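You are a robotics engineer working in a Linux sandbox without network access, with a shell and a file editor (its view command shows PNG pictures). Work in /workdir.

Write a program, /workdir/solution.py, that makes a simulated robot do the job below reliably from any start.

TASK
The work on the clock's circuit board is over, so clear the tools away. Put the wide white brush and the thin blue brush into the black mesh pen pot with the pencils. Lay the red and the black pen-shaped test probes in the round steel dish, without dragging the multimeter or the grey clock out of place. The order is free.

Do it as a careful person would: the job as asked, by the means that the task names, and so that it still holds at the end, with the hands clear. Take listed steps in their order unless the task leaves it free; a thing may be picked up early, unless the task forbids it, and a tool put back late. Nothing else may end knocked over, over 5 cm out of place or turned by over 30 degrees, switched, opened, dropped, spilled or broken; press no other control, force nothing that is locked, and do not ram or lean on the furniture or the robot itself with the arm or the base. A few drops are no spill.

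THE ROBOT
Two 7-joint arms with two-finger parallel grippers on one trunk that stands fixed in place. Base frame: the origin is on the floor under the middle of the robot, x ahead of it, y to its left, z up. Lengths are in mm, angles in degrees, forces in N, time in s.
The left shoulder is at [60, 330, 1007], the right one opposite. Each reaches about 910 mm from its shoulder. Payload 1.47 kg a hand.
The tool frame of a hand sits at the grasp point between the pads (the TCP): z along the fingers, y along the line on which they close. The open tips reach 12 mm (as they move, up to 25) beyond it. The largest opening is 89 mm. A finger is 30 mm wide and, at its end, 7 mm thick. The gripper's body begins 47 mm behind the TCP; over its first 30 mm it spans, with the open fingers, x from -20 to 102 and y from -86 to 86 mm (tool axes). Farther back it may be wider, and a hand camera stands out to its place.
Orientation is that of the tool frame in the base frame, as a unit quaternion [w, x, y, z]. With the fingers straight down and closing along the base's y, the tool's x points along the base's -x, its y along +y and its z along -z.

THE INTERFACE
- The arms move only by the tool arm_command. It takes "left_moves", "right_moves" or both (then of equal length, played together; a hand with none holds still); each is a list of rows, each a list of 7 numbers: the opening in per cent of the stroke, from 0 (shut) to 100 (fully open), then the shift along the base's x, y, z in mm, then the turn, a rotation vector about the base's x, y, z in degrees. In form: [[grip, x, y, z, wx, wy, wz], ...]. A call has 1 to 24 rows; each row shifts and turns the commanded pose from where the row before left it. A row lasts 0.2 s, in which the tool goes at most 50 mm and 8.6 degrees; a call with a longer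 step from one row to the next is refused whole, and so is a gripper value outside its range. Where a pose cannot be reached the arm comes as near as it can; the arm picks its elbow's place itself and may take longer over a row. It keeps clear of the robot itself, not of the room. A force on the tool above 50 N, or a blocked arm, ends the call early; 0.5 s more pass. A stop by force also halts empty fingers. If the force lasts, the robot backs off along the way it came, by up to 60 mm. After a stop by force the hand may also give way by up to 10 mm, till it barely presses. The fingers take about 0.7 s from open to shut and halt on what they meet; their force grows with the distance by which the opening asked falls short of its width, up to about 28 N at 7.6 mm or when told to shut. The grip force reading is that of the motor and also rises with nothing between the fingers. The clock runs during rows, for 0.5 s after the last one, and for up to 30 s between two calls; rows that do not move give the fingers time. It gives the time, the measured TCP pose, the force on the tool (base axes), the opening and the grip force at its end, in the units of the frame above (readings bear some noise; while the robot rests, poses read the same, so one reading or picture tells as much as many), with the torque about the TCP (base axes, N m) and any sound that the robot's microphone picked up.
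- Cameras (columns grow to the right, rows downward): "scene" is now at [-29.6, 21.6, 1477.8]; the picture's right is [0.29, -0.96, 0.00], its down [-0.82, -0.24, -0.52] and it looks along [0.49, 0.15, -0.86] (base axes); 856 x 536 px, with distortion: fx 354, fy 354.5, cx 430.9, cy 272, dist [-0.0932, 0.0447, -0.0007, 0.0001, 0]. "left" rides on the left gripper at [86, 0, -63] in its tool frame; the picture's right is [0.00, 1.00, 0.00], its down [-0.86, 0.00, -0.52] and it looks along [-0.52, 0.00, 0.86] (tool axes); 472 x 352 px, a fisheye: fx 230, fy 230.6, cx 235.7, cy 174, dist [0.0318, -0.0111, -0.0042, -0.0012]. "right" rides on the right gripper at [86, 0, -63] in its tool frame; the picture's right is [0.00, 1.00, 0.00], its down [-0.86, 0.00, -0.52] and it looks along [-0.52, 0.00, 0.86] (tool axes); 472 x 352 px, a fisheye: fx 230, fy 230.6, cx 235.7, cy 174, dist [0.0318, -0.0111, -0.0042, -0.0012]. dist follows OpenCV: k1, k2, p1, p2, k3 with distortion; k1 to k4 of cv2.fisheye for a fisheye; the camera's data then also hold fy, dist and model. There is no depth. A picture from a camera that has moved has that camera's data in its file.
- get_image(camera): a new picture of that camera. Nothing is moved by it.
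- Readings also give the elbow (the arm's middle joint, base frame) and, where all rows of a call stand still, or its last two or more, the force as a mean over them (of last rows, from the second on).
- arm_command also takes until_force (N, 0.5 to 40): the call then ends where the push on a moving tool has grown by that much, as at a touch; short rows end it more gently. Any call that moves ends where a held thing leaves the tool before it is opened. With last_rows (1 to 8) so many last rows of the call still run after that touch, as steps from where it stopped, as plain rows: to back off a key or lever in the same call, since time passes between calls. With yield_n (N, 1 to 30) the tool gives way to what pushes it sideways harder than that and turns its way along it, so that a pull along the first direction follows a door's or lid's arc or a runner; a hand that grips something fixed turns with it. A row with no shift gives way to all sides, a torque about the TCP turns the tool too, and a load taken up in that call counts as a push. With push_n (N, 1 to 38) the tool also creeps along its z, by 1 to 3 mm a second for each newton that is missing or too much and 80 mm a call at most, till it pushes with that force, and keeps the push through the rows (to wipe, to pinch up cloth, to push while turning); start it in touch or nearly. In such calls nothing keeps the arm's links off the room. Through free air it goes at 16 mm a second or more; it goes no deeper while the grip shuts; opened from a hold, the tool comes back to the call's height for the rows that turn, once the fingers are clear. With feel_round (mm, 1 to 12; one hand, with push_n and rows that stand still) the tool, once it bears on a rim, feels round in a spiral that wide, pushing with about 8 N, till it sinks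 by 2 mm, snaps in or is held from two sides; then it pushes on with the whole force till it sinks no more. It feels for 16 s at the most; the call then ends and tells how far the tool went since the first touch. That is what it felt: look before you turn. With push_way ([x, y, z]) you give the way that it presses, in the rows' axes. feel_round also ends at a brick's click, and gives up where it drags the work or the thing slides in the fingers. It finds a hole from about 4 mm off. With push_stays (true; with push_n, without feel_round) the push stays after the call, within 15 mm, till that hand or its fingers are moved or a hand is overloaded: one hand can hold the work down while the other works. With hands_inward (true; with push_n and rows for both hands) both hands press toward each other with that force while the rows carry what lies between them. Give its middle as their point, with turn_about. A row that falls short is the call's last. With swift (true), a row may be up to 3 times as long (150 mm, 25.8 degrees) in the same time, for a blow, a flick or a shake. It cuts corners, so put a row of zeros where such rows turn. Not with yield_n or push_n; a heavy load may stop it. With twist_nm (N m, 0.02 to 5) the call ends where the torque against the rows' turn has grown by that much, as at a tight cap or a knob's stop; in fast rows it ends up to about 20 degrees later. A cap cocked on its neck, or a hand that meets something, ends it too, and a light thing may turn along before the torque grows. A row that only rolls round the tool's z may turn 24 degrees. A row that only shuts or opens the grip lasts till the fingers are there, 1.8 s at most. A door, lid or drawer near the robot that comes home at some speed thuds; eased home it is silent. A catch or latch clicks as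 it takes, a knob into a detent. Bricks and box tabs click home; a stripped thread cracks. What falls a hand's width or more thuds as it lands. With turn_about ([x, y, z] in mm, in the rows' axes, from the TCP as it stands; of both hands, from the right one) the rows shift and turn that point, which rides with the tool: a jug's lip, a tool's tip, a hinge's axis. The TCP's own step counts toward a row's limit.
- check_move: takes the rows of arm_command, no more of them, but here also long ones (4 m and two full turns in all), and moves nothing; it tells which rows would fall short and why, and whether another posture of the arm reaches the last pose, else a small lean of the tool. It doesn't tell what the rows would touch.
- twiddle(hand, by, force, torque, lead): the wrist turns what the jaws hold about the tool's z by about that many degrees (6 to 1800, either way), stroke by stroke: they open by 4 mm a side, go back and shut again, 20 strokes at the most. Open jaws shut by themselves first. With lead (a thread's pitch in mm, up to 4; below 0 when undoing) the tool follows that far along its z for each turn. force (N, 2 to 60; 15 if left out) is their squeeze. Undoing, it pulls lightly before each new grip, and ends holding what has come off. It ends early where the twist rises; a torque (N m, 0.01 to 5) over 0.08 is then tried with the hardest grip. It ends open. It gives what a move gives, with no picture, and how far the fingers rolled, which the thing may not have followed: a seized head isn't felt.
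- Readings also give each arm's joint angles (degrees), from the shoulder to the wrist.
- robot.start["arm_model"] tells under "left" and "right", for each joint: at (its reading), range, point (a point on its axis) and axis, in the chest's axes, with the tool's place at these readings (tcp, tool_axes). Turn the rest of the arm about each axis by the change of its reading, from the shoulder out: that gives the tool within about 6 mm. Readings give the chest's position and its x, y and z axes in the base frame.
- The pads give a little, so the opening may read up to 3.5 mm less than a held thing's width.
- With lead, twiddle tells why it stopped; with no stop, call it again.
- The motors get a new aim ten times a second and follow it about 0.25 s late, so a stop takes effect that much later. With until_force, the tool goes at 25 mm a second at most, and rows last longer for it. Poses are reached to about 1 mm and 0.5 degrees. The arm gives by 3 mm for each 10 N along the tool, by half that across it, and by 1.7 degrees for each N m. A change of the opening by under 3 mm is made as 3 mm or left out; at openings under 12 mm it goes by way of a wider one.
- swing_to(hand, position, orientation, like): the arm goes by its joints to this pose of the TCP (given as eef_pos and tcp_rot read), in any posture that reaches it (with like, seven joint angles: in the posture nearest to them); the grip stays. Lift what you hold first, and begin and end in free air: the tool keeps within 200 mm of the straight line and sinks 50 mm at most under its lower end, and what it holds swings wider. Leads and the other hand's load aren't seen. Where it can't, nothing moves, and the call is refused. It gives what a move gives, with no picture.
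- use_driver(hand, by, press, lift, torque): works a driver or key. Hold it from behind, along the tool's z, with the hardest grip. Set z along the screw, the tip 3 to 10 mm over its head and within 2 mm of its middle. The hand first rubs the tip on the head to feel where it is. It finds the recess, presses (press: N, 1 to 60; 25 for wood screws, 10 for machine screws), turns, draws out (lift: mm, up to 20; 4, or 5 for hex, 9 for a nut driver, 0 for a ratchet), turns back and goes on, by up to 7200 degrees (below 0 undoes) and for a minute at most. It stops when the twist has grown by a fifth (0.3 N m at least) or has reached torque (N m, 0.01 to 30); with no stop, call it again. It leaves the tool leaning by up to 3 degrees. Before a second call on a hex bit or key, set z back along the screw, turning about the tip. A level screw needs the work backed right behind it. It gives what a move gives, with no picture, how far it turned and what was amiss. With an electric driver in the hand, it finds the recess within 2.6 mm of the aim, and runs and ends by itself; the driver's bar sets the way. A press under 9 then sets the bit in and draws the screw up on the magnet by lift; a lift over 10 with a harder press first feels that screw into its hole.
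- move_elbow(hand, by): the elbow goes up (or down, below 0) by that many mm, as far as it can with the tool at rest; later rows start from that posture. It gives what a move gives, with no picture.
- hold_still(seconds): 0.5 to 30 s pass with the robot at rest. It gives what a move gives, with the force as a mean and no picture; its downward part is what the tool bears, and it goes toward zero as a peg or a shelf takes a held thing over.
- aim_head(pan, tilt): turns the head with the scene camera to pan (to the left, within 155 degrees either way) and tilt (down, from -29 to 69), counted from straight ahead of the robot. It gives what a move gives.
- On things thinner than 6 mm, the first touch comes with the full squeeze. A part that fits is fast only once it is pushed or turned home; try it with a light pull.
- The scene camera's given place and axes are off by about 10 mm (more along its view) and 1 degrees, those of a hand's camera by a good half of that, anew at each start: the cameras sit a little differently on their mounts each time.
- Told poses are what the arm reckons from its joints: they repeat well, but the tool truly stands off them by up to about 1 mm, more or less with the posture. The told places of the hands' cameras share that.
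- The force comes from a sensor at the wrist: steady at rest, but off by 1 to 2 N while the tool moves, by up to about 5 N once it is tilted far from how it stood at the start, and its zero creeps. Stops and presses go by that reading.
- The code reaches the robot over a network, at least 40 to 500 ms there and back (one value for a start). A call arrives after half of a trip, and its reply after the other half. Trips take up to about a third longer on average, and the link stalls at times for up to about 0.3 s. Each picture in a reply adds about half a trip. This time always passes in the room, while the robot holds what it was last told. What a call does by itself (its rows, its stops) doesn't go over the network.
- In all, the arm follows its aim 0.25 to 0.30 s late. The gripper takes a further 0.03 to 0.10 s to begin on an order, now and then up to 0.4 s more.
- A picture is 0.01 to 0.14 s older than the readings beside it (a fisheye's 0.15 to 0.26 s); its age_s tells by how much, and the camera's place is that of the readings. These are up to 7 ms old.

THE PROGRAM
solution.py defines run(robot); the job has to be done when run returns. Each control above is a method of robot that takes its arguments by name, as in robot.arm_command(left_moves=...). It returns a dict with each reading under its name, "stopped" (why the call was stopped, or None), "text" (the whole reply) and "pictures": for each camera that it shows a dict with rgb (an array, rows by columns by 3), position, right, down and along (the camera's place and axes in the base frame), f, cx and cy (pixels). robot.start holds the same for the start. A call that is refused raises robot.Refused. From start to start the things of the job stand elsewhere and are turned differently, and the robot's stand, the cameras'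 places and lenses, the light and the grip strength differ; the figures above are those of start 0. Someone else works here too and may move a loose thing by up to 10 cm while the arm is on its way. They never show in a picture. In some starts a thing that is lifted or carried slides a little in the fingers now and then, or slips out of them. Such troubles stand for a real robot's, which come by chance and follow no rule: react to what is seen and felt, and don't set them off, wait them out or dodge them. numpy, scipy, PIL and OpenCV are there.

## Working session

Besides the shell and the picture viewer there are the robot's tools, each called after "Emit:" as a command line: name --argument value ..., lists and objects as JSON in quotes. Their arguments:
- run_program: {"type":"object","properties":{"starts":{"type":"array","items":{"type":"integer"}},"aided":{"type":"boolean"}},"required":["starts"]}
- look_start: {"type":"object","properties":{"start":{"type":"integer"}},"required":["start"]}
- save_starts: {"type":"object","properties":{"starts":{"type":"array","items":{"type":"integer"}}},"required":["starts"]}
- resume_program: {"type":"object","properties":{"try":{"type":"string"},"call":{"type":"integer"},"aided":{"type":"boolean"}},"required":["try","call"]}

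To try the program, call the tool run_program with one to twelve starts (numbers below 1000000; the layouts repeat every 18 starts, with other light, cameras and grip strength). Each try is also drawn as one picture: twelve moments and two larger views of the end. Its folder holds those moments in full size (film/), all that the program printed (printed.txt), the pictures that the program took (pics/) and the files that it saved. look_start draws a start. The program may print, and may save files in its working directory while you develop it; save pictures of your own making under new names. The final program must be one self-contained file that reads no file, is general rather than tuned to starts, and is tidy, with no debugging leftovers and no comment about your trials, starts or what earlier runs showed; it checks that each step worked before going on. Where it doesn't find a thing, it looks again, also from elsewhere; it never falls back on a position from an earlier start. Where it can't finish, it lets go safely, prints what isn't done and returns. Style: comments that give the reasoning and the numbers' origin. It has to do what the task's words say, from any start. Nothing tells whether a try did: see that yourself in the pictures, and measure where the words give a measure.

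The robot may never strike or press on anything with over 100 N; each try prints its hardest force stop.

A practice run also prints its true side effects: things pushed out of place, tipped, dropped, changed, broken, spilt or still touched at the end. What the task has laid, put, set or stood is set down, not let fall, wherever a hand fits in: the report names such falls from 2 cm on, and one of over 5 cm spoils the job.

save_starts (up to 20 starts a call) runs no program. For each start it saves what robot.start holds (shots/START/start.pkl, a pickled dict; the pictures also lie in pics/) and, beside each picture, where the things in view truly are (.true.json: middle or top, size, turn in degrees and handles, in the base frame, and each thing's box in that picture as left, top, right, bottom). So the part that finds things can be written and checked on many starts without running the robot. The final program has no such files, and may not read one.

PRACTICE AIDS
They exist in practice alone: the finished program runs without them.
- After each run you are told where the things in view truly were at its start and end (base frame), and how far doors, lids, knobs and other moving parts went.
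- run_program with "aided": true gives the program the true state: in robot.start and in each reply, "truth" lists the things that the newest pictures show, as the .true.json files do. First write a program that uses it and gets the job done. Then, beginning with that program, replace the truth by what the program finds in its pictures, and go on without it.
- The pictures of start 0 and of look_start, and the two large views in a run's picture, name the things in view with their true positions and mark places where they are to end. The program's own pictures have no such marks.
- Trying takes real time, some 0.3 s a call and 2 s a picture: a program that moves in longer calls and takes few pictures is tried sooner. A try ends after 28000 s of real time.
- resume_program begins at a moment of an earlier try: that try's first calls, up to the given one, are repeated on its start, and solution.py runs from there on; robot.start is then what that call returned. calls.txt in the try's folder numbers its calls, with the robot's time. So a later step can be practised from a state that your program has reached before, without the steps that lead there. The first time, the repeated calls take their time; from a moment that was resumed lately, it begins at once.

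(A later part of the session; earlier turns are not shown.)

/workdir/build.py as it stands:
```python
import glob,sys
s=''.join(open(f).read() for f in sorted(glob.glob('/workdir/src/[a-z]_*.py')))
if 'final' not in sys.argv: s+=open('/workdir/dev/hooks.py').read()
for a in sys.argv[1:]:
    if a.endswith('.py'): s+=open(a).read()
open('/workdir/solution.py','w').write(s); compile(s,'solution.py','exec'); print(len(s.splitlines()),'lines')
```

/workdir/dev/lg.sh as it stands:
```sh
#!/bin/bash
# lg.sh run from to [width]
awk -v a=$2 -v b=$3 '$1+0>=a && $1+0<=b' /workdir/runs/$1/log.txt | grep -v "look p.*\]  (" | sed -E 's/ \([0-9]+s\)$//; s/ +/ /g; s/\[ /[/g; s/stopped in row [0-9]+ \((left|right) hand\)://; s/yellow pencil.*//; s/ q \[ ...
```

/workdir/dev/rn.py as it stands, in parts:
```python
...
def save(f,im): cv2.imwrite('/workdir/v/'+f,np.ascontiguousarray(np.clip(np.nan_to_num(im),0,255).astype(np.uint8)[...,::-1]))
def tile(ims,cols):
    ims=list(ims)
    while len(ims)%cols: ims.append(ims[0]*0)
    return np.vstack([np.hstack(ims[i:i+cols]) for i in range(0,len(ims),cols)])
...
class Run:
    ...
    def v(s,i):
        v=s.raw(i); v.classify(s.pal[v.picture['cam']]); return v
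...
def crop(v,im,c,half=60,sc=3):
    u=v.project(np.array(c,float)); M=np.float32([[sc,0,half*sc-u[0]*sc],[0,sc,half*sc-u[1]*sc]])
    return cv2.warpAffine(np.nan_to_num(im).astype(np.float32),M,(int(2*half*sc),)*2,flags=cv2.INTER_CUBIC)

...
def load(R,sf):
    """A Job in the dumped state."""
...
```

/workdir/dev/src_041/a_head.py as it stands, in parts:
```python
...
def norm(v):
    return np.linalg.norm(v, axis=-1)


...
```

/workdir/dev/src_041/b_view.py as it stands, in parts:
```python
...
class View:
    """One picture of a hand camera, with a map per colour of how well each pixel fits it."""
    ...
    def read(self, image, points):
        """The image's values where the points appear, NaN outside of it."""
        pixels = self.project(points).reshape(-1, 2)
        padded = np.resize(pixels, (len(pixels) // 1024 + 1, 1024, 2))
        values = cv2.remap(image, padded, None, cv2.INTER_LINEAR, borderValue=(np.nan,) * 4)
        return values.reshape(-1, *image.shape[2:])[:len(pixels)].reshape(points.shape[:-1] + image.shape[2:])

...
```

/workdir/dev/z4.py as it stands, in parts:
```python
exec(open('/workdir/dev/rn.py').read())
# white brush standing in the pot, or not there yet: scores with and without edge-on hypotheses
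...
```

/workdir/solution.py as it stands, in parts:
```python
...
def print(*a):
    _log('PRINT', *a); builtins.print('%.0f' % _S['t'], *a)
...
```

Emit:
resume_program --try "042_start166" --call 1

```text
start 166: the program ran to its end; ended at 474 s after 267 calls; force stops 0; side effects: none; picture: runs/043_start166/film.png
truly, at the start (base frame, mm): flat brush middle [679.0, 156.0, 774.0], turned 171.0 degrees; pen pot middle [582.0, -135.0, 802.0], turned 93.0 degrees; fine brush middle [639.0, -37.0, 756.0], turned 0.0 degrees; test probe middle [657.0, 321.0, 759.0], turned -88.0 degrees; steel parts dish middle [630.0, 510.0, 774.0], turned -90.0 degrees; test probe middle [706.0, 400.0, 759.0], turned -90.0 degrees; multimeter middle [569.0, 346.0, 766.0], turned 180.0 degrees; alarm clock middle [705.0, 246.0, 772.0], turned -95.0 degrees; short pencil middle [577.0, -123.0, 823.0], turned 93.0 degrees; short pencil middle [587.0, -147.0, 823.0], turned 93.0 degrees; computer mouse middle [647.0, 61.0, 773.0], turned -91.0 degrees; menu mouse button middle [685.0, 44.0, 775.0], slid to -0.0 (shut 0.0, open 1.0); main mouse button middle [686.0, 76.0, 775.0], slid to -0.0 (shut 0.0, open 1.0)
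truly, at the end (base frame, mm): flat brush middle [574.0, -118.0, 836.0], turned 76.0 degrees; pen pot middle [584.0, -134.0, 802.0], turned 93.0 degrees; fine brush middle [560.0, -153.0, 837.0], turned -174.0 degrees; test probe middle [635.0, 484.0, 781.0], turned 20.0 degrees; steel parts dish middle [630.0, 510.0, 774.0], turned -90.0 degrees; test probe middle [629.0, 519.0, 778.0], turned 20.0 degrees; multimeter middle [569.0, 346.0, 766.0], turned 180.0 degrees; alarm clock middle [705.0, 246.0, 772.0], turned -96.0 degrees; test lead plug middle [561.0, 398.0, 787.0], turned 180.0 degrees; test lead plug middle [561.0, 384.0, 787.0], turned 180.0 degrees; range dial middle [569.0, 350.0, 783.0], turned to 135.0 degrees (shut 0.0, open 270.0); short pencil middle [592.0, -146.0, 823.0], turned 91.0 degrees; short pencil middle [584.0, -123.0, 821.0], turned 91.0 degrees; test lead middle [520.0, 426.0, 703.0]; test lead middle [642.0, 484.0, 777.0]; ribbon cable middle [667.0, 246.0, 777.0], its own corners [[664.0, 254.0, 762.0], [664.0, 237.0, 762.0], [677.0, 238.0, 788.0], [679.0, 255.0, 788.0]], 51% lying open
truly, parts that move: menu mouse button slides from 0 (shut) to 1 (open) mm: -0 at the start, -0 to -0 on the way, -0 at the end; main mouse button slides from 0 (shut) to 1 (open) mm: -0 at the start, -0 to -0 on the way, -0 at the end; keypad enter key slides from 0 (shut) to 4 (open) mm: -0 at the start, -0 to -0 on the way, -0 at the end; keypad period key slides from 0 (shut) to 4 (open) mm: -0 at the start, -0 to -0 on the way, -0 at the end; keypad three key slides from 0 (shut) to 4 (open) mm: -0 at the start, -0 to -0 on the way, -0 at the end; scroll wheel turns from 0 (shut) to 360 (open) degrees: -0 at the start, -0 to -0 on the way,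 -0 at the end; keypad plus key slides from 0 (shut) to 4 (open) mm: -0 at the start, -0 to -0 on the way, -0 at the end; computer power button slides from 0 (shut) to 2 (open) mm: -0 at the start, -0 to -0 on the way, -0 at the end
```

```bash
cd /workdir && cp dev/final_041.py solution.py; bash dev/lg.sh 043_start166 235 380 230; ls runs/043_start166/s0*
```

```text
 246 find_home dish True [629.4 510.5 752.4] sc 0.58 n3 
 246 find_stick black probe [622.9 519.5 774.8] [95 31 -5] sc 0.35 home True
 246 find_stick red probe [628.8 482. 783. ] [92 35 -19] sc 0.72 home True
 269 find_home pot True [582.1 -135.8 752.4] sc 0.56 n3 
 269 find_stick blue brush [637.1 -36.9 755.4] [100 0 0] sc 0.88 home False
 269 choose_grip right pot grip 66 gap 19 s 50 [687.1 -36.8 777.4] z [0. 0. -100.] x [-100. -0. -0.]
 276 jaws right [614.2 -16. 965.3] gap 18.8 F [0.1, 0.6, 0.0] 
 280 seen blue brush [638.3 -36.1 755.4] [100 0 0] sc 0.83 apart 1.5
 281 follow right [687. -35.6 862. ] gap 18.8 F [0.2, 0.8, 0.1] 
 284 feel to [687.1 -36. 797.4] right [687.3 -35.4 797.4] gap 18.8 F [0.1, 0.4, -0.1] 
 286 seen blue brush [635.5 -36.2 755.4] [100 0 0] sc 0.63 apart 1.7
 287 follow right [686.7 -36.8 798.1] gap 18.8 F [0.0, 0.6, 0.2] 
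 288 feel to [687.1 -36.4 783.4] right [686.9 -37.2 782.8] gap 18.8 F [0.4, 0.6, 0.1] 
 289 feel to [687.1 -36.4 771.4] right [686.9 -36.2 778.2] gap 18.8 F [-0.1, 0.5, 0.4]  the fo
 291 jaws right [688.5 -37.6 777.6] gap 5.2 F [0.5, -1.4, 5.6] 
 293 follow right [686.7 -36. 858.9] gap 5.2 F [0.1, 0.6, -0.3] 
 293 pick_up held [51.5 0. 22.1] [-100. 0. 0.]
 302 follow right [517. -124.7 1034.1] gap 5.2 F [-0.8, 2.4, 0.5] 
 302 carry clear 44 elbow [64.0, -342.9, 1304.0]
 311 find_home pot True [582.6 -133.5 752.4] sc 0.57 n2 
 311 see_in_hand [51.5 -0. 22.2] [-100. 0. 2.] world blue brush [543. -126.1 984.4] [-6 3 100] sc 0.00
 318 follow right [511.2 -168.4 1030.6] gap 5.2 F [-0.9, 2.1, 0.2] 
 318 carry clear 44 elbow [61.2, -349.0, 1304.1]
 328 find_home pot True [582.2 -133.8 752.4] sc 0.57 n2 
 328 see_in_hand [51.5 -0. 21.6] [-100. -0. 1.] world blue brush [541.6 -165.3 983.9] [-17 -6 98] sc 0.00
 330 follow right [504.8 -154.2 1031.7] gap 5.2 F [-0.2, 2.6, 0.4] 
 339 feel to [527. -151.8 899.8] right [528.5 -150.7 898.6] gap 5.2 F [-0.8, 2.8, 0.2] 
 341 feel to [531.8 -151.1 871.2] right [530.5 -151. 885.3] gap 5.2 F [-0.5, 2.4, 0.1]  the 
 342 lower True cost 73 z [98. -0. 18.] x [18. 2. -98.] off [1.2 0.5 -0.7] blue brush [560.9 -149.9 838.4] [-17 -2 99] sc 0.00
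 345 follow right [526.3 -151.7 908.5] gap 81.6 F [-0.5, 2.3, 0.1] 
 347 follow right [521.6 -151.8 932.9] gap 81.6 F [-0.7, 2.4, 0.4] 
 366 find_home pot True [582.2 -133.8 752.4] sc 0.54 n3 
 366 find_stick blue brush [557.9 -148.9 836.3] [-31 -3 95] sc 0.59 home True
runs/043_start166/s0093.pkl
runs/043_start166/s0128.pkl
runs/043_start166/s0179.pkl
runs/043_start166/s0211.pkl
runs/043_start166/s0269.pkl
runs/043_start166/s0293.pkl
runs/043_start166/s0382.pkl
runs/043_start166/s0405.pkl
```

```bash
cd /workdir && python build.py final && cmp solution.py dev/final_041.py && echo same; python -c "print([n%18 for n in (90010,222221,363648,486031,600008,742227,877786,977795)])"
```

```text
1764 lines
same
[10, 11, 12, 13, 14, 15, 16, 17]
```

Emit:
run_program --starts '[90010,222221,363648,486031,600008,742227,877786,977795]'

```text
start 90010: the program ran to its end; ended at 637 s after 328 calls; force stops 0; side effects: none; picture: runs/044_start90010/film.png
truly, at the start (base frame, mm): flat brush middle [629.0, 156.0, 774.0], turned 171.0 degrees; pen pot middle [582.0, -79.0, 802.0], turned -132.0 degrees; fine brush middle [490.0, -42.0, 756.0], turned -91.0 degrees; test probe middle [607.0, 321.0, 759.0], turned -88.0 degrees; steel parts dish middle [580.0, 510.0, 774.0], turned -90.0 degrees; test probe middle [730.0, 588.0, 759.0], turned 103.0 degrees; multimeter middle [513.0, 358.0, 769.0], turned 89.0 degrees; alarm clock middle [655.0, 246.0, 772.0], turned -95.0 degrees; range dial middle [517.0, 359.0, 786.0], turned to 135.0 degrees (shut 0.0, open 270.0); short pencil middle [577.0, -91.0, 823.0], turned -132.0 degrees; short pencil middle [587.0, -67.0, 823.0], turned -132.0 degrees; test lead plug middle [551.0, 367.0, 791.0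], turned 89.0 degrees; test lead plug middle [565.0, 367.0, 791.0], turned 89.0 degrees; test lead middle [536.0, 362.0, 744.0]; computer mouse middle [597.0, 61.0, 773.0], turned -91.0 degrees; test lead middle [482.0, 389.0, 700.0]
truly, at the end (base frame, mm): flat brush middle [578.0, -96.0, 835.0], turned -145.0 degrees; pen pot middle [583.0, -79.0, 802.0], turned -132.0 degrees; fine brush middle [570.0, -50.0, 840.0], turned 118.0 degrees; test probe middle [587.0, 497.0, 776.0], turned 26.0 degrees; steel parts dish middle [580.0, 510.0, 774.0], turned -90.0 degrees; test probe middle [567.0, 520.0, 781.0], turned 17.0 degrees; multimeter middle [514.0, 359.0, 769.0], turned 89.0 degrees; alarm clock middle [655.0, 246.0, 772.0], turned -95.0 degrees; range dial middle [517.0, 359.0, 786.0], turned to 135.0 degrees (shut 0.0, open 270.0); test lead plug middle [551.0, 367.0, 791.0], turned 89.0 degrees; test lead plug middle [565.0, 367.0, 791.0], turned 89.0 degrees; test lead middle [501.0, 360.0, 757.0]; test lead middle [462.0, 380.0, 678.0]; ribbon cable middle [617.0, 246.0, 777.0], its own corners [[614.0, 254.0, 762.0], [614.0, 237.0, 762.0], [627.0, 237.0, 788.0], [628.0, 254.0, 788.0]], 53% lying open; short pencil middle [574.0, -88.0, 822.0], turned -110.0 degrees; plastic jug middle [684.0, -363.0, 818.0], turned -10.0 degrees
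truly, parts that move: range dial turns from 0 (shut) to 270 (open) degrees: 135 at the start, 135 to 135 on the way, 135 at the end; menu mouse button slides from 0 (shut) to 1 (open) mm: -0 at the start, -0 to -0 on the way, -0 at the end; main mouse button slides from 0 (shut) to 1 (open) mm: -0 at the start, -0 to -0 on the way, -0 at the end; keypad enter key slides from 0 (shut) to 4 (open) mm: -0 at the start, -0 to -0 on the way, -0 at the end; keypad period key slides from 0 (shut) to 4 (open) mm: -0 at the start, -0 to -0 on the way, -0 at the end; scroll wheel turns from 0 (shut) to 360 (open) degrees: -0 at the start, -0 to -0 on the way, -0 at the end; keypad plus key slides from 0 (shut) to 4 (open) mm: -0 at the start, -0 to -0 on the way, -0 at the end; keypad three key slides from 0 (shut) to 4 (open) mm: -0 at the start, -0 to -0 on the way, -0 at the end

start 222221: the program ran to its end; ended at 449 s after 255 calls; force stops 0; side effects: none; picture: runs/044_start222221/film.png
truly, at the start (base frame, mm): flat brush middle [679.0, 107.0, 774.0], turned 171.0 degrees; pen pot middle [656.0, -258.0, 802.0], turned 115.0 degrees; fine brush middle [559.0, -131.0, 756.0], turned -20.0 degrees; test probe middle [657.0, 271.0, 759.0], turned -88.0 degrees; steel parts dish middle [630.0, 460.0, 774.0], turned -90.0 degrees; test probe middle [703.0, 350.0, 758.0], turned -90.0 degrees; multimeter middle [540.0, 284.0, 768.0], turned 158.0 degrees; alarm clock middle [705.0, 196.0, 772.0], turned -95.0 degrees; range dial middle [542.0, 289.0, 785.0], turned to 135.0 degrees (shut 0.0, open 270.0); test lead plug middle [546.0, 323.0, 788.0], turned 158.0 degrees; test lead plug middle [552.0, 336.0, 788.0], turned 158.0 degrees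; test lead middle [533.0, 325.0, 710.0]; ribbon cable middle [667.0, 196.0, 777.0], its own corners [[664.0, 204.0, 762.0], [664.0, 187.0, 762.0], [677.0, 188.0, 788.0], [678.0, 205.0, 788.0]], 53% lying open; clock circuit board middle [649.0, 190.0, 757.0], turned -90.0 degrees
truly, at the end (base frame, mm): flat brush middle [656.0, -237.0, 836.0], turned 137.0 degrees; pen pot middle [656.0, -258.0, 802.0], turned 115.0 degrees; fine brush middle [655.0, -276.0, 827.0], turned -59.0 degrees; test probe middle [632.0, 446.0, 780.0], turned 13.0 degrees; steel parts dish middle [630.0, 460.0, 774.0], turned -90.0 degrees; test probe middle [628.0, 472.0, 776.0], turned 17.0 degrees; multimeter middle [542.0, 290.0, 768.0], turned 159.0 degrees; alarm clock middle [705.0, 196.0, 772.0], turned -95.0 degrees; test lead plug middle [548.0, 329.0, 788.0], turned 159.0 degrees; test lead plug middle [553.0, 342.0, 788.0], turned 159.0 degrees; range dial middle [543.0, 294.0, 785.0], turned to 135.0 degrees (shut 0.0, open 270.0); test lead middle [581.0, 459.0, 782.0]; short pencil middle [648.0, -249.0, 822.0], turned 94.0 degrees; short pencil middle [664.0, -267.0, 822.0], turned 102.0 degrees; test lead middle [512.0, 323.0, 687.0]; travel adaptor middle [549.0, 686.0, 798.0], turned -90.0 degrees
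truly, parts that move: range dial turns from 0 (shut) to 270 (open) degrees: 135 at the start, 135 to 135 on the way, 135 at the end; menu mouse button slides from 0 (shut) to 1 (open) mm: -0 at the start, -0 to -0 on the way, -0 at the end; main mouse button slides from 0 (shut) to 1 (open) mm: -0 at the start, -0 to -0 on the way, -0 at the end; keypad enter key slides from 0 (shut) to 4 (open) mm: -0 at the start, -0 to -0 on the way, -0 at the end; keypad period key slides from 0 (shut) to 4 (open) mm: -0 at the start, -0 to -0 on the way, -0 at the end; keypad three key slides from 0 (shut) to 4 (open) mm: -0 at the start, -0 to -0 on the way, -0 at the end; scroll wheel turns from 0 (shut) to 360 (open) degrees: -0 at the start, -0 to -0 on the way, -0 at the end; keypad zero key slides from 0 (shut) to 4 (open) mm: -0 at the start, -0 to -0 on the way, -0 at the end

start 363648: the program ran to its end; ended at 518 s after 290 calls; force stops 0; side effects: none; picture: runs/044_start363648/film.png
truly, at the start (base frame, mm): flat brush middle [629.0, 106.0, 774.0], turned 171.0 degrees; pen pot middle [529.0, -192.0, 802.0], turned 15.0 degrees; fine brush middle [574.0, -112.0, 756.0], turned 180.0 degrees; test probe middle [607.0, 271.0, 759.0], turned -88.0 degrees; steel parts dish middle [580.0, 460.0, 774.0], turned -90.0 degrees; test probe middle [767.0, 501.0, 759.0], turned 53.0 degrees; multimeter middle [512.0, 270.0, 766.0], turned -20.0 degrees; alarm clock middle [655.0, 196.0, 772.0], turned -95.0 degrees; range dial middle [511.0, 266.0, 783.0], turned to 135.0 degrees (shut 0.0, open 270.0); test lead plug middle [507.0, 231.0, 787.0], turned -20.0 degrees; test lead plug middle [503.0, 218.0, 787.0], turned -20.0 degrees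; test lead middle [578.0, 340.0, 755.0]; ribbon cable middle [617.0, 196.0, 777.0], its own corners [[614.0, 204.0, 762.0], [614.0, 187.0, 762.0], [627.0, 187.0, 788.0], [628.0, 204.0, 788.0]], 53% lying open; clock circuit board middle [599.0, 189.0, 757.0], turned -90.0 degrees; test lead middle [473.0, 336.0, 680.0]; short pencil middle [518.0, -199.0, 823.0], turned 15.0 degrees
truly, at the end (base frame, mm): flat brush middle [525.0, -169.0, 846.0], turned 161.0 degrees; pen pot middle [529.0, -192.0, 802.0], turned 15.0 degrees; fine brush middle [544.0, -201.0, 826.0], turned 1.0 degrees; test probe middle [580.0, 447.0, 780.0], turned 17.0 degrees; steel parts dish middle [580.0, 460.0, 774.0], turned -90.0 degrees; test probe middle [580.0, 475.0, 774.0], turned 19.0 degrees; multimeter middle [512.0, 270.0, 766.0], turned -20.0 degrees; alarm clock middle [657.0, 200.0, 772.0], turned -96.0 degrees; short pencil middle [518.0, -197.0, 821.0], turned -20.0 degrees; test lead middle [495.0, 371.0, 764.0]; short pencil middle [539.0, -185.0, 822.0], turned 12.0 degrees; range dial middle [511.0, 266.0, 783.0], turned to 135.0 degrees (shut 0.0, open 270.0); test lead plug middle [507.0, 231.0, 787.0], turned -20.0 degrees; test lead plug middle [502.0, 218.0, 787.0], turned -20.0 degrees; travel adaptor middle [499.0, 686.0, 798.0], turned -90.0 degrees; phone charger middle [547.0, 689.0, 818.0], turned -90.0 degrees
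truly, parts that move: range dial turns from 0 (shut) to 270 (open) degrees: 135 at the start, 135 to 135 on the way, 135 at the end; menu mouse button slides from 0 (shut) to 1 (open) mm: -0 at the start, -0 to -0 on the way, -0 at the end; main mouse button slides from 0 (shut) to 1 (open) mm: -0 at the start, -0 to -0 on the way, -0 at the end; keypad enter key slides from 0 (shut) to 4 (open) mm: -0 at the start, -0 to -0 on the way, -0 at the end; keypad period key slides from 0 (shut) to 4 (open) mm: -0 at the start, -0 to -0 on the way, -0 at the end; keypad three key slides from 0 (shut) to 4 (open) mm: -0 at the start, -0 to -0 on the way, -0 at the end; scroll wheel turns from 0 (shut) to 360 (open) degrees: -0 at the start, -0 to -0 on the way, -0 at the end; keypad plus key slides from 0 (shut) to 4 (open) mm: -0 at the start, -0 to -0 on the way, -0 at the end

start 486031: the program ran to its end; ended at 530 s after 261 calls; force stops 0; side effects: none; picture: runs/044_start486031/film.png
truly, at the start (base frame, mm): flat brush middle [679.0, 157.0, 774.0], turned 171.0 degrees; pen pot middle [675.0, -200.0, 802.0], turned -165.0 degrees; fine brush middle [718.0, -73.0, 756.0], turned 25.0 degrees; test probe middle [657.0, 321.0, 759.0], turned -88.0 degrees; steel parts dish middle [630.0, 510.0, 774.0], turned -90.0 degrees; test probe middle [706.0, 400.0, 759.0], turned -90.0 degrees; multimeter middle [540.0, 336.0, 766.0], turned -3.0 degrees; alarm clock middle [705.0, 246.0, 772.0], turned -95.0 degrees; range dial middle [540.0, 332.0, 783.0], turned to 135.0 degrees (shut 0.0, open 270.0); test lead plug middle [546.0, 298.0, 787.0], turned -3.0 degrees; test lead plug middle [546.0, 284.0, 787.0], turned -3.0 degrees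; test lead middle [551.0, 313.0, 721.0]; short pencil middle [664.0, -207.0, 823.0], turned -165.0 degrees; short pencil middle [686.0, -193.0, 823.0], turned -165.0 degrees; ribbon cable middle [667.0, 246.0, 777.0], its own corners [[664.0, 254.0, 762.0], [664.0, 237.0, 762.0], [677.0, 238.0, 788.0], [678.0, 255.0, 788.0]], 53% lying open; clock circuit board middle [649.0, 240.0, 757.0], turned -90.0 degrees
truly, at the end (base frame, mm): flat brush middle [703.0, -208.0, 843.0], turned 22.0 degrees; pen pot middle [675.0, -200.0, 802.0], turned -165.0 degrees; fine brush middle [688.0, -187.0, 827.0], turned 8.0 degrees; test probe middle [635.0, 498.0, 777.0], turned 14.0 degrees; steel parts dish middle [630.0, 510.0, 774.0], turned -90.0 degrees; test probe middle [628.0, 528.0, 776.0], turned 19.0 degrees; multimeter middle [540.0, 336.0, 766.0], turned -3.0 degrees; alarm clock middle [705.0, 246.0, 772.0], turned -95.0 degrees; range dial middle [540.0, 332.0, 783.0], turned to 135.0 degrees (shut 0.0, open 270.0); test lead plug middle [546.0, 298.0, 787.0], turned -3.0 degrees; test lead plug middle [546.0, 284.0, 787.0], turned -3.0 degrees; test lead middle [528.0, 316.0, 725.0]; short pencil middle [664.0, -207.0, 823.0], turned -165.0 degrees; short pencil middle [685.0, -195.0, 822.0], turned -154.0 degrees; ribbon cable middle [667.0, 246.0, 777.0], its own corners [[664.0, 254.0, 762.0], [664.0, 237.0, 762.0], [677.0, 238.0, 788.0], [678.0, 255.0, 788.0]], 53% lying open; test lead middle [504.0, 382.0, 650.0]
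truly, parts that move: range dial turns from 0 (shut) to 270 (open) degrees: 135 at the start, 135 to 135 on the way, 135 at the end; menu mouse button slides from 0 (shut) to 1 (open) mm: -0 at the start, -0 to -0 on the way, -0 at the end; main mouse button slides from 0 (shut) to 1 (open) mm: -0 at the start, -0 to -0 on the way, -0 at the end; keypad enter key slides from 0 (shut) to 4 (open) mm: -0 at the start, -0 to -0 on the way, -0 at the end; keypad period key slides from 0 (shut) to 4 (open) mm: -0 at the start, -0 to -0 on the way, -0 at the end; scroll wheel turns from 0 (shut) to 360 (open) degrees: -0 at the start, -0 to -0 on the way, -0 at the end; keypad plus key slides from 0 (shut) to 4 (open) mm: -0 at the start, -0 to -0 on the way, -0 at the end; keypad zero key slides from 0 (shut) to 4 (open) mm: -0 at the start, -0 to -0 on the way, -0 at the end

start 600008: the program ran to its end; ended at 463 s after 261 calls; force stops 0; side effects: none; picture: runs/044_start600008/film.png
truly, at the start (base frame, mm): flat brush middle [579.0, 156.0, 774.0], turned 171.0 degrees; pen pot middle [623.0, -95.0, 802.0], turned 140.0 degrees; fine brush middle [455.0, -115.0, 756.0], turned 79.0 degrees; test probe middle [557.0, 321.0, 759.0], turned -88.0 degrees; steel parts dish middle [530.0, 510.0, 774.0], turned -90.0 degrees; test probe middle [717.0, 597.0, 758.0], turned 95.0 degrees; multimeter middle [467.0, 276.0, 766.0], turned 15.0 degrees; alarm clock middle [605.0, 246.0, 772.0], turned -95.0 degrees; short pencil middle [611.0, -91.0, 823.0], turned 140.0 degrees; computer mouse middle [547.0, 61.0, 773.0], turned -91.0 degrees; short pencil middle [635.0, -100.0, 823.0], turned 140.0 degrees; menu mouse button middle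 [585.0, 44.0, 775.0], slid to -0.0 (shut 0.0, open 1.0); main mouse button middle [586.0, 76.0, 775.0], slid to -0.0 (shut 0.0, open 1.0); test lead plug middle [489.0, 228.0, 787.0], turned 15.0 degrees; keypad period key middle [659.0, 56.0, 782.0], slid to -0.0 (shut 0.0, open 4.0); test lead plug middle [485.0, 241.0, 787.0], turned 15.0 degrees
truly, at the end (base frame, mm): flat brush middle [603.0, -114.0, 839.0], turned -177.0 degrees; pen pot middle [623.0, -95.0, 802.0], turned 140.0 degrees; fine brush middle [630.0, -110.0, 827.0], turned -37.0 degrees; test probe middle [536.0, 486.0, 781.0], turned 15.0 degrees; steel parts dish middle [530.0, 510.0, 774.0], turned -90.0 degrees; test probe middle [532.0, 522.0, 776.0], turned 17.0 degrees; multimeter middle [467.0, 276.0, 766.0], turned 15.0 degrees; alarm clock middle [605.0, 246.0, 772.0], turned -95.0 degrees; test lead middle [532.0, 425.0, 784.0]; range dial middle [468.0, 272.0, 783.0], turned to 135.0 degrees (shut 0.0, open 270.0); test lead plug middle [485.0, 241.0, 787.0], turned 15.0 degrees; test lead plug middle [489.0, 228.0, 787.0], turned 15.0 degrees; plastic jug middle [634.0, -363.0, 818.0], turned -10.0 degrees; ribbon cable middle [567.0, 246.0, 777.0], its own corners [[564.0, 254.0, 762.0], [564.0, 237.0, 762.0], [577.0, 237.0, 788.0], [578.0, 254.0, 788.0]], 53% lying open; clock circuit board middle [549.0, 239.0, 757.0], turned -90.0 degrees; centre battery spring middle [605.0, 249.0, 784.0], slid to -0.0 (shut 0.0, open 3.0)
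truly, parts that move: menu mouse button slides from 0 (shut) to 1 (open) mm: -0 at the start, -0 to -0 on the way, -0 at the end; main mouse button slides from 0 (shut) to 1 (open) mm: -0 at the start, -0 to -0 on the way, -0 at the end; keypad period key slides from 0 (shut) to 4 (open) mm: -0 at the start, -0 to -0 on the way, -0 at the end; keypad enter key slides from 0 (shut) to 4 (open) mm: -0 at the start, -0 to -0 on the way, -0 at the end; keypad three key slides from 0 (shut) to 4 (open) mm: -0 at the start, -0 to -0 on the way, -0 at the end; scroll wheel turns from 0 (shut) to 360 (open) degrees: -0 at the start, -0 to -0 on the way, -0 at the end; keypad plus key slides from 0 (shut) to 4 (open) mm: -0 at the start, -0 to -0 on the way, -0 at the end; keypad minus key slides from 0 (shut) to 4 (open) mm: -0 at the start, -0 to -0 on the way, -0 at the end

start 742227: the program ran to its end; ended at 530 s after 259 calls; force stops 0; side effects: none; picture: runs/044_start742227/film.png
truly, at the start (base frame, mm): flat brush middle [579.0, 106.0, 774.0], turned 171.0 degrees; pen pot middle [486.0, -175.0, 802.0], turned -73.0 degrees; fine brush middle [538.0, -77.0, 756.0], turned 178.0 degrees; test probe middle [557.0, 271.0, 759.0], turned -88.0 degrees; steel parts dish middle [530.0, 460.0, 774.0], turned -90.0 degrees; test probe middle [735.0, 510.0, 758.0], turned -61.0 degrees; multimeter middle [434.0, 269.0, 766.0], turned 178.0 degrees; alarm clock middle [605.0, 196.0, 772.0], turned -95.0 degrees; test lead plug middle [427.0, 307.0, 787.0], turned 178.0 degrees; test lead plug middle [428.0, 321.0, 787.0], turned 178.0 degrees; range dial middle [434.0, 273.0, 783.0], turned to 135.0 degrees (shut 0.0, open 270.0);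 short pencil middle [478.0, -165.0, 823.0], turned -73.0 degrees; short pencil middle [494.0, -185.0, 823.0], turned -73.0 degrees; computer mouse middle [547.0, 11.0, 773.0], turned -91.0 degrees; ribbon cable middle [567.0, 196.0, 777.0], its own corners [[564.0, 204.0, 762.0], [564.0, 187.0, 762.0], [577.0, 187.0, 788.0], [578.0, 204.0, 788.0]], 53% lying open; menu mouse button middle [585.0, -6.0, 775.0], slid to -0.0 (shut 0.0, open 1.0)
truly, at the end (base frame, mm): flat brush middle [480.0, -201.0, 844.0], turned -87.0 degrees; pen pot middle [486.0, -175.0, 802.0], turned -73.0 degrees; fine brush middle [471.0, -148.0, 839.0], turned 80.0 degrees; test probe middle [536.0, 437.0, 780.0], turned 15.0 degrees; steel parts dish middle [530.0, 460.0, 774.0], turned -90.0 degrees; test probe middle [525.0, 472.0, 780.0], turned 16.0 degrees; multimeter middle [434.0, 269.0, 766.0], turned 178.0 degrees; alarm clock middle [605.0, 196.0, 772.0], turned -95.0 degrees; test lead plug middle [428.0, 321.0, 787.0], turned 178.0 degrees; test lead plug middle [427.0, 307.0, 787.0], turned 178.0 degrees; range dial middle [434.0, 273.0, 783.0], turned to 135.0 degrees (shut 0.0, open 270.0); short pencil middle [497.0, -184.0, 823.0], turned -78.0 degrees; short pencil middle [483.0, -164.0, 821.0], turned -57.0 degrees; test lead middle [525.0, 404.0, 762.0]; test lead middle [414.0, 368.0, 694.0]; plastic jug middle [634.0, -413.0, 818.0], turned -10.0 degrees
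truly, parts that move: range dial turns from 0 (shut) to 270 (open) degrees: 135 at the start, 135 to 135 on the way, 135 at the end; menu mouse button slides from 0 (shut) to 1 (open) mm: -0 at the start, -0 to -0 on the way, -0 at the end; keypad enter key slides from 0 (shut) to 4 (open) mm: -0 at the start, -0 to -0 on the way, -0 at the end; main mouse button slides from 0 (shut) to 1 (open) mm: -0 at the start, -0 to -0 on the way, -0 at the end; keypad period key slides from 0 (shut) to 4 (open) mm: -0 at the start, -0 to -0 on the way, -0 at the end; keypad three key slides from 0 (shut) to 4 (open) mm: -0 at the start, -0 to -0 on the way, -0 at the end; scroll wheel turns from 0 (shut) to 360 (open) degrees: -0 at the start, -0 to -0 on the way, -0 at the end; keypad plus key slides from 0 (shut) to 4 (open) mm: -0 at the start, -0 to -0 on the way, -0 at the end

start 877786: the program ran to its end; ended at 455 s after 258 calls; force stops 0; side effects: none; picture: runs/044_start877786/film.png
truly, at the start (base frame, mm): flat brush middle [629.0, 106.0, 774.0], turned 171.0 degrees; pen pot middle [585.0, -133.0, 802.0], turned 60.0 degrees; fine brush middle [480.0, -176.0, 756.0], turned -87.0 degrees; test probe middle [607.0, 271.0, 759.0], turned -88.0 degrees; steel parts dish middle [580.0, 460.0, 774.0], turned -90.0 degrees; test probe middle [656.0, 350.0, 759.0], turned -89.0 degrees; multimeter middle [511.0, 303.0, 766.0], turned 16.0 degrees; alarm clock middle [655.0, 196.0, 772.0], turned -95.0 degrees; short pencil middle [587.0, -120.0, 823.0], turned 60.0 degrees; short pencil middle [583.0, -146.0, 823.0], turned 60.0 degrees; range dial middle [512.0, 299.0, 783.0], turned to 135.0 degrees (shut 0.0, open 270.0);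 test lead plug middle [530.0, 269.0, 787.0], turned 16.0 degrees; test lead plug middle [534.0, 255.0, 787.0], turned 16.0 degrees
truly, at the end (base frame, mm): flat brush middle [586.0, -151.0, 835.0], turned -133.0 degrees; pen pot middle [587.0, -133.0, 802.0], turned 60.0 degrees; fine brush middle [565.0, -118.0, 834.0], turned -175.0 degrees; test probe middle [587.0, 446.0, 777.0], turned 15.0 degrees; steel parts dish middle [580.0, 460.0, 774.0], turned -90.0 degrees; test probe middle [574.0, 474.0, 780.0], turned 17.0 degrees; multimeter middle [511.0, 303.0, 766.0], turned 16.0 degrees; alarm clock middle [655.0, 196.0, 772.0], turned -95.0 degrees; range dial middle [512.0, 299.0, 783.0], turned to 135.0 degrees (shut 0.0, open 270.0); test lead plug middle [530.0, 269.0, 787.0], turned 16.0 degrees; test lead plug middle [534.0, 255.0, 787.0], turned 16.0 degrees; test lead middle [486.0, 271.0, 733.0]; short pencil middle [581.0, -143.0, 822.0], turned 73.0 degrees; short pencil middle [587.0, -119.0, 822.0], turned 47.0 degrees; travel adaptor middle [499.0, 686.0, 798.0], turned -90.0 degrees; phone charger middle [547.0, 689.0, 818.0], turned -90.0 degrees
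truly, parts that move: range dial turns from 0 (shut) to 270 (open) degrees: 135 at the start, 135 to 135 on the way, 135 at the end; menu mouse button slides from 0 (shut) to 1 (open) mm: -0 at the start, -0 to -0 on the way, -0 at the end; main mouse button slides from 0 (shut) to 1 (open) mm: -0 at the start, -0 to -0 on the way, -0 at the end; keypad enter key slides from 0 (shut) to 4 (open) mm: -0 at the start, -0 to -0 on the way, -0 at the end; keypad period key slides from 0 (shut) to 4 (open) mm: -0 at the start, -0 to -0 on the way, -0 at the end; keypad three key slides from 0 (shut) to 4 (open) mm: -0 at the start, -0 to -0 on the way, -0 at the end; scroll wheel turns from 0 (shut) to 360 (open) degrees: -0 at the start, -0 to -0 on the way, -0 at the end; keypad plus key slides from 0 (shut) to 4 (open) mm: -0 at the start, -0 to -0 on the way, -0 at the end

start 977795: the program ran to its end; ended at 497 s after 288 calls; force stops 0; side effects: none; picture: runs/044_start977795/film.png
truly, at the start (base frame, mm): flat brush middle [629.0, 106.0, 774.0], turned 171.0 degrees; pen pot middle [600.0, -217.0, 802.0], turned -143.0 degrees; fine brush middle [506.0, -189.0, 756.0], turned -81.0 degrees; test probe middle [607.0, 271.0, 759.0], turned -88.0 degrees; steel parts dish middle [580.0, 460.0, 774.0], turned -90.0 degrees; test probe middle [656.0, 350.0, 759.0], turned -89.0 degrees; multimeter middle [531.0, 279.0, 766.0], turned -5.0 degrees; alarm clock middle [655.0, 196.0, 772.0], turned -95.0 degrees; test lead plug middle [535.0, 226.0, 787.0], turned -5.0 degrees; test lead plug middle [536.0, 240.0, 787.0], turned -5.0 degrees; range dial middle [531.0, 275.0, 783.0], turned to 135.0 degrees (shut 0.0, open 270.0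); short pencil middle [607.0, -206.0, 823.0], turned -143.0 degrees; short pencil middle [593.0, -228.0, 823.0], turned -143.0 degrees; computer mouse middle [597.0, 11.0, 773.0], turned -91.0 degrees; test lead middle [509.0, 245.0, 734.0]; menu mouse button middle [635.0, -6.0, 775.0], slid to -0.0 (shut 0.0, open 1.0)
truly, at the end (base frame, mm): flat brush middle [580.0, -207.0, 846.0], turned -18.0 degrees; pen pot middle [600.0, -216.0, 802.0], turned -143.0 degrees; fine brush middle [596.0, -185.0, 840.0], turned 75.0 degrees; test probe middle [586.0, 448.0, 776.0], turned 16.0 degrees; steel parts dish middle [580.0, 460.0, 774.0], turned -90.0 degrees; test probe middle [578.0, 476.0, 774.0], turned 27.0 degrees; multimeter middle [531.0, 279.0, 766.0], turned -5.0 degrees; alarm clock middle [655.0, 196.0, 772.0], turned -95.0 degrees; range dial middle [531.0, 275.0, 783.0], turned to 135.0 degrees (shut 0.0, open 270.0); short pencil middle [593.0, -227.0, 822.0], turned -143.0 degrees; test lead plug middle [536.0, 240.0, 787.0], turned -5.0 degrees; short pencil middle [608.0, -206.0, 822.0], turned -142.0 degrees; test lead plug middle [535.0, 226.0, 787.0], turned -5.0 degrees; test lead middle [486.0, 250.0, 741.0]; test lead middle [457.0, 332.0, 674.0]; travel adaptor middle [499.0, 686.0, 798.0], turned -90.0 degrees
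truly, parts that move: range dial turns from 0 (shut) to 270 (open) degrees: 135 at the start, 135 to 135 on the way, 135 at the end; menu mouse button slides from 0 (shut) to 1 (open) mm: -0 at the start, -0 to -0 on the way, -0 at the end; main mouse button slides from 0 (shut) to 1 (open) mm: -0 at the start, -0 to -0 on the way, -0 at the end; keypad enter key slides from 0 (shut) to 4 (open) mm: -0 at the start, -0 to -0 on the way, -0 at the end; keypad period key slides from 0 (shut) to 4 (open) mm: -0 at the start, -0 to -0 on the way, -0 at the end; keypad three key slides from 0 (shut) to 4 (open) mm: -0 at the start, -0 to -0 on the way, -0 at the end; scroll wheel turns from 0 (shut) to 360 (open) degrees: -0 at the start, -0 to -0 on the way, -0 at the end; keypad plus key slides from 0 (shut) to 4 (open) mm: -0 at the start, -0 to -0 on the way, -0 at the end
```

```bash
cd /workdir; for d in runs/044_*; do echo $d $(cat $d/printed.txt); done; cat > /tmp/t2.py <<'E'
exec(open('/workdir/dev/rn.py').read())
import json
from PIL import Image
pot={162:(534,-165),163:(550,-164),164:(522,-211),165:(639,-107),166:(582,-135),167:(530,-116),168:(668,-188),169:(456,-245),170:(535,-195),171:(540,-181),90010:(583,-79),222221:(656,-258),363648:(529,-192),486031:(675,-200),600008:(623,-95),742227:(486,-175),877786:(587,-133),977795:(600,-216)}
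dish={162:(572,444),163:(580,460),164:(530,460),165:(630,460),166:(630,510),167:(580,510),168:(630,510),169:(530,460),170:(580,460),171:(544,444),90010:(580,510),222221:(630,460),363648:(580,460),486031:(630,510),600008:(530,510),742227:(530,460),877786:(580,460),977795:(580,460)}
def view(f):
    p=json.load(open(f[:-4]+'.json')); p={k:np.array(v) if isinstance(v,list) else v for k,v in p.items()}; p['rgb']=np.array(Image.open(f).convert('RGB'))
    return View(p,np.zeros(3),np.eye(3),89)
A,B=[],[]
for s in pot:
    d=[x for x in sorted(glob.glob(f'/workdir/runs/04[124]_start{s}'))][0]
    r=view(sorted(glob.glob(d+'/pics/*_right.png'))[-2])
    L=[view(f) for f in sorted(glob.glob(d+'/pics/*_left.png'))]
    l=[v for v in L if norm(v.position[:2]-dish[s])<220][-2]
    for out,v,c,h in((A,r,[*pot[s],835],85),(B,l,[*dish[s],780],85)):
        im=crop(v,v.rgb*1.4,c,h,1.7); im=np.ascontiguousarray(np.clip(im,0,255).astype(np.uint8)); cv2.putText(im,str(s),(4,18),0,0.6,(255,255,0),2); out.append(im)
save('a.png',tile(A,6)); save('b.png',tile(B,6))
E
python /tmp/t2.py
```

```text
runs/044_start222221
runs/044_start363648
runs/044_start486031
runs/044_start600008
runs/044_start742227
runs/044_start877786
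runs/044_start90010
runs/044_start977795
```

View /workdir/v/a.png

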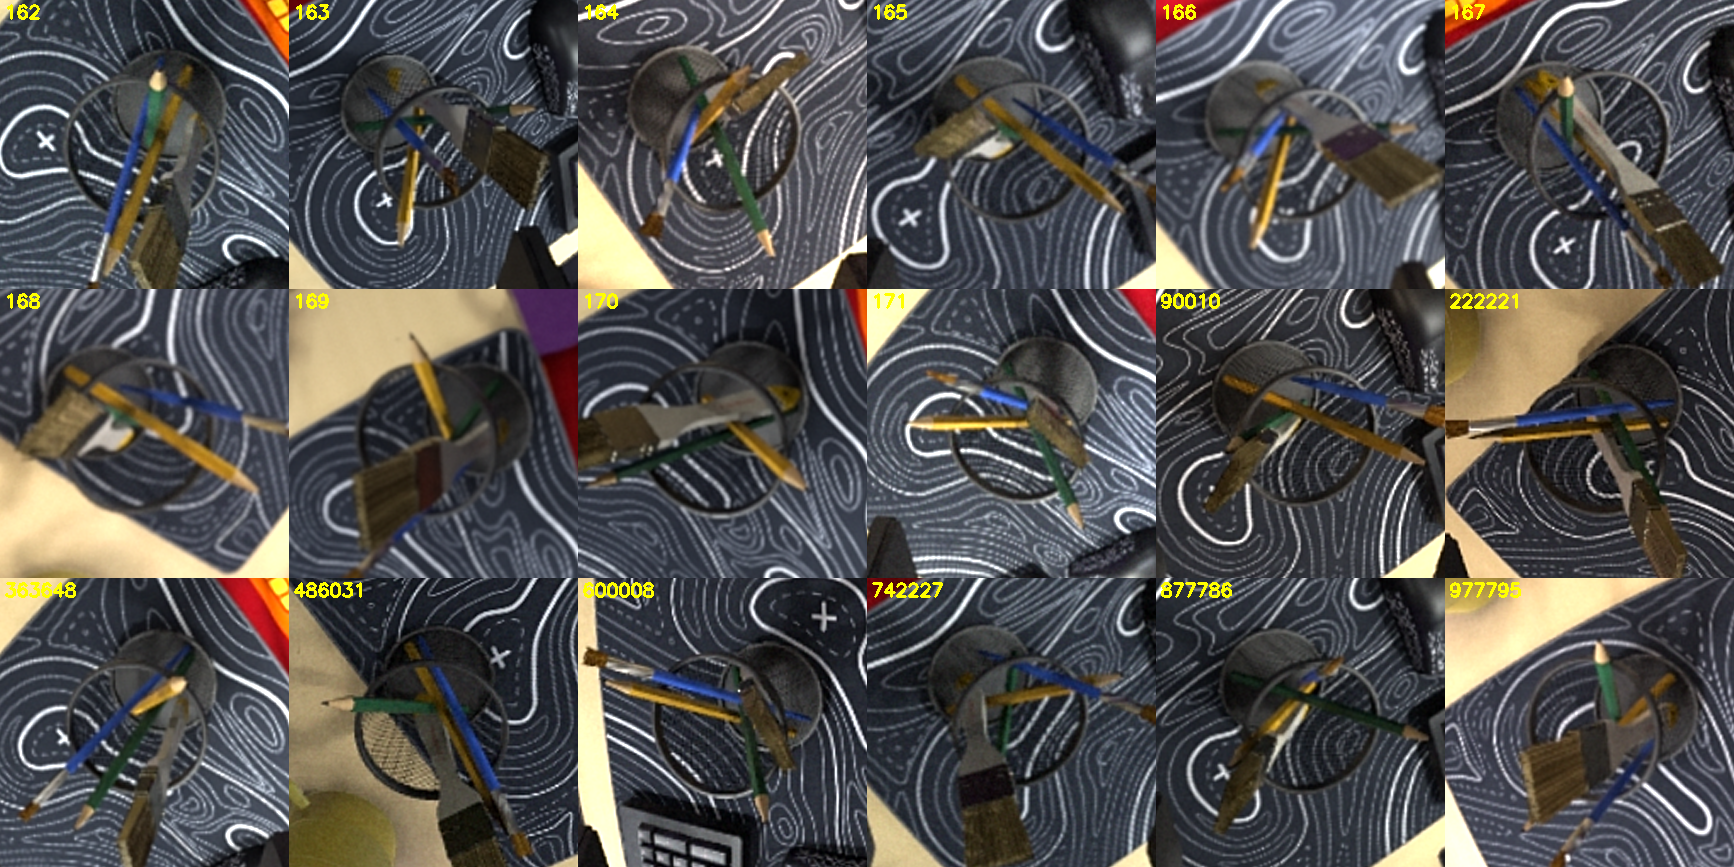

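View /workdir/v/b.png

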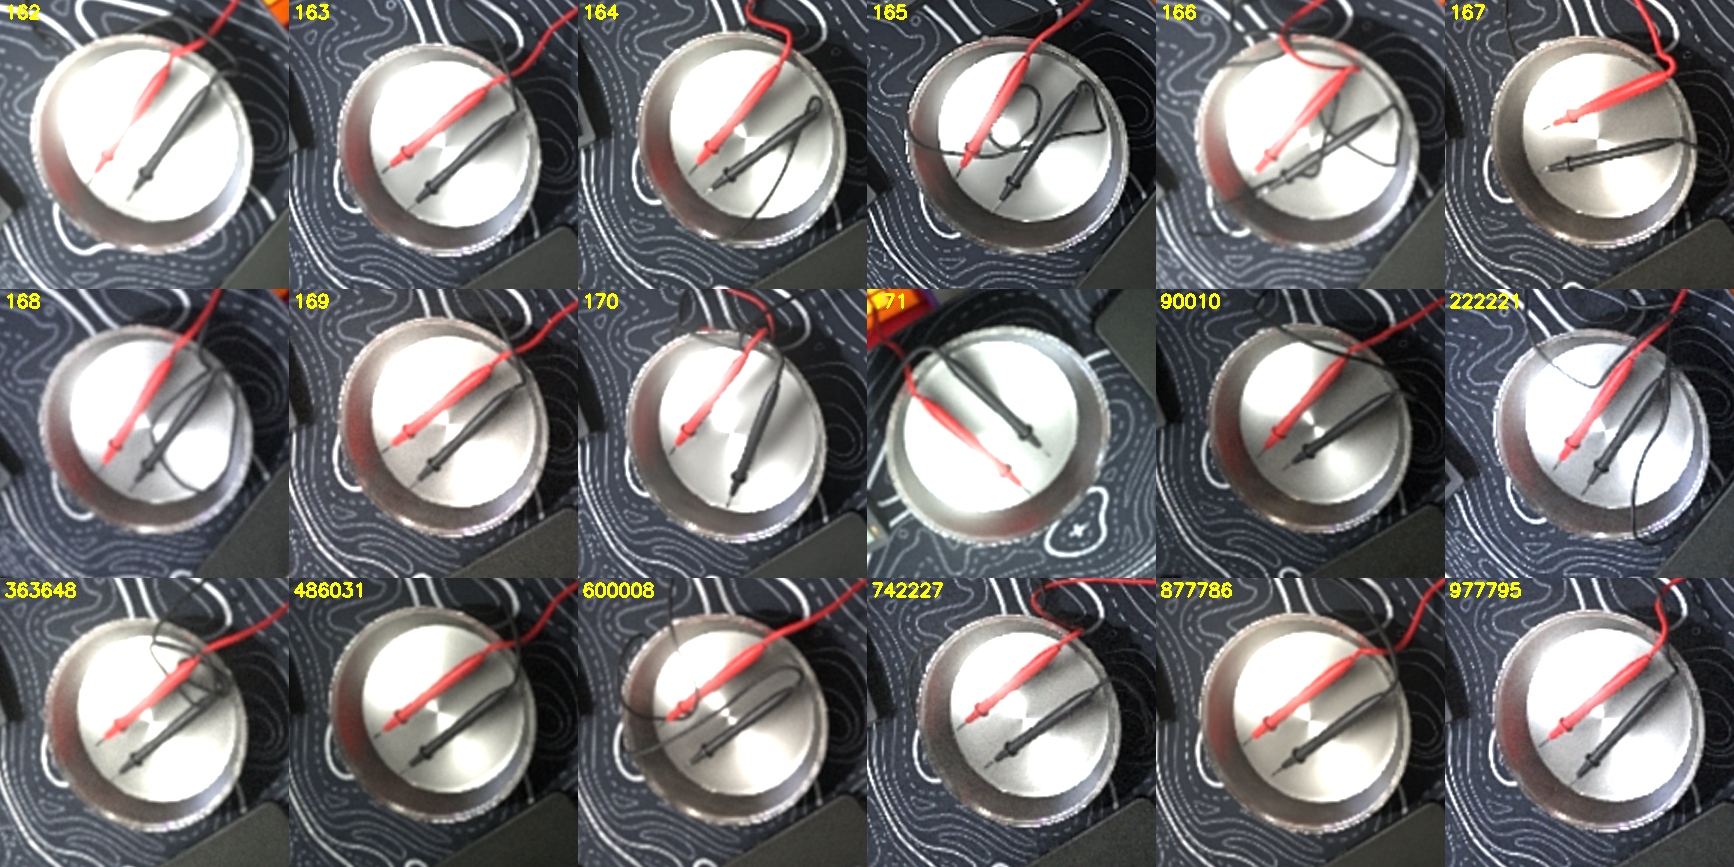

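```bash
cd /workdir && cmp solution.py runs/044_start977795/solution.py && cmp solution.py runs/041_start162/solution.py && echo "solution.py is the tested file"; grep -n -i -E "open\(|pickle|truth|debug|DEV|\btrial|\brun [0-9]|start [0-9]" solution.py; grep -n "^import\|^from\|print(" solution.py; awk 'length>120' solution.py | wc -l
```

```text
solution.py is the tested file
7:from dataclasses import dataclass, replace
8:from functools import lru_cache
9:from itertools import combinations, product
11:import cv2
12:import numpy as np
13:from scipy.ndimage import distance_transform_edt, map_coordinates
14:from scipy.optimize import least_squares
15:from scipy.spatial.transform import Rotation
1710:                    print(f"Setback: {setback}.")
1723:            print(f"Setback: {setback}.")
1727:            print(f"Setback: {setback}.")
1742:            print(f"The {shape.name} was seen in the {home} and lies nowhere else, so it is taken to be hidden there.")
1764:            print(f"Not done: the {shape.name} was not seen in the {handling.home} at the end.")
0
```

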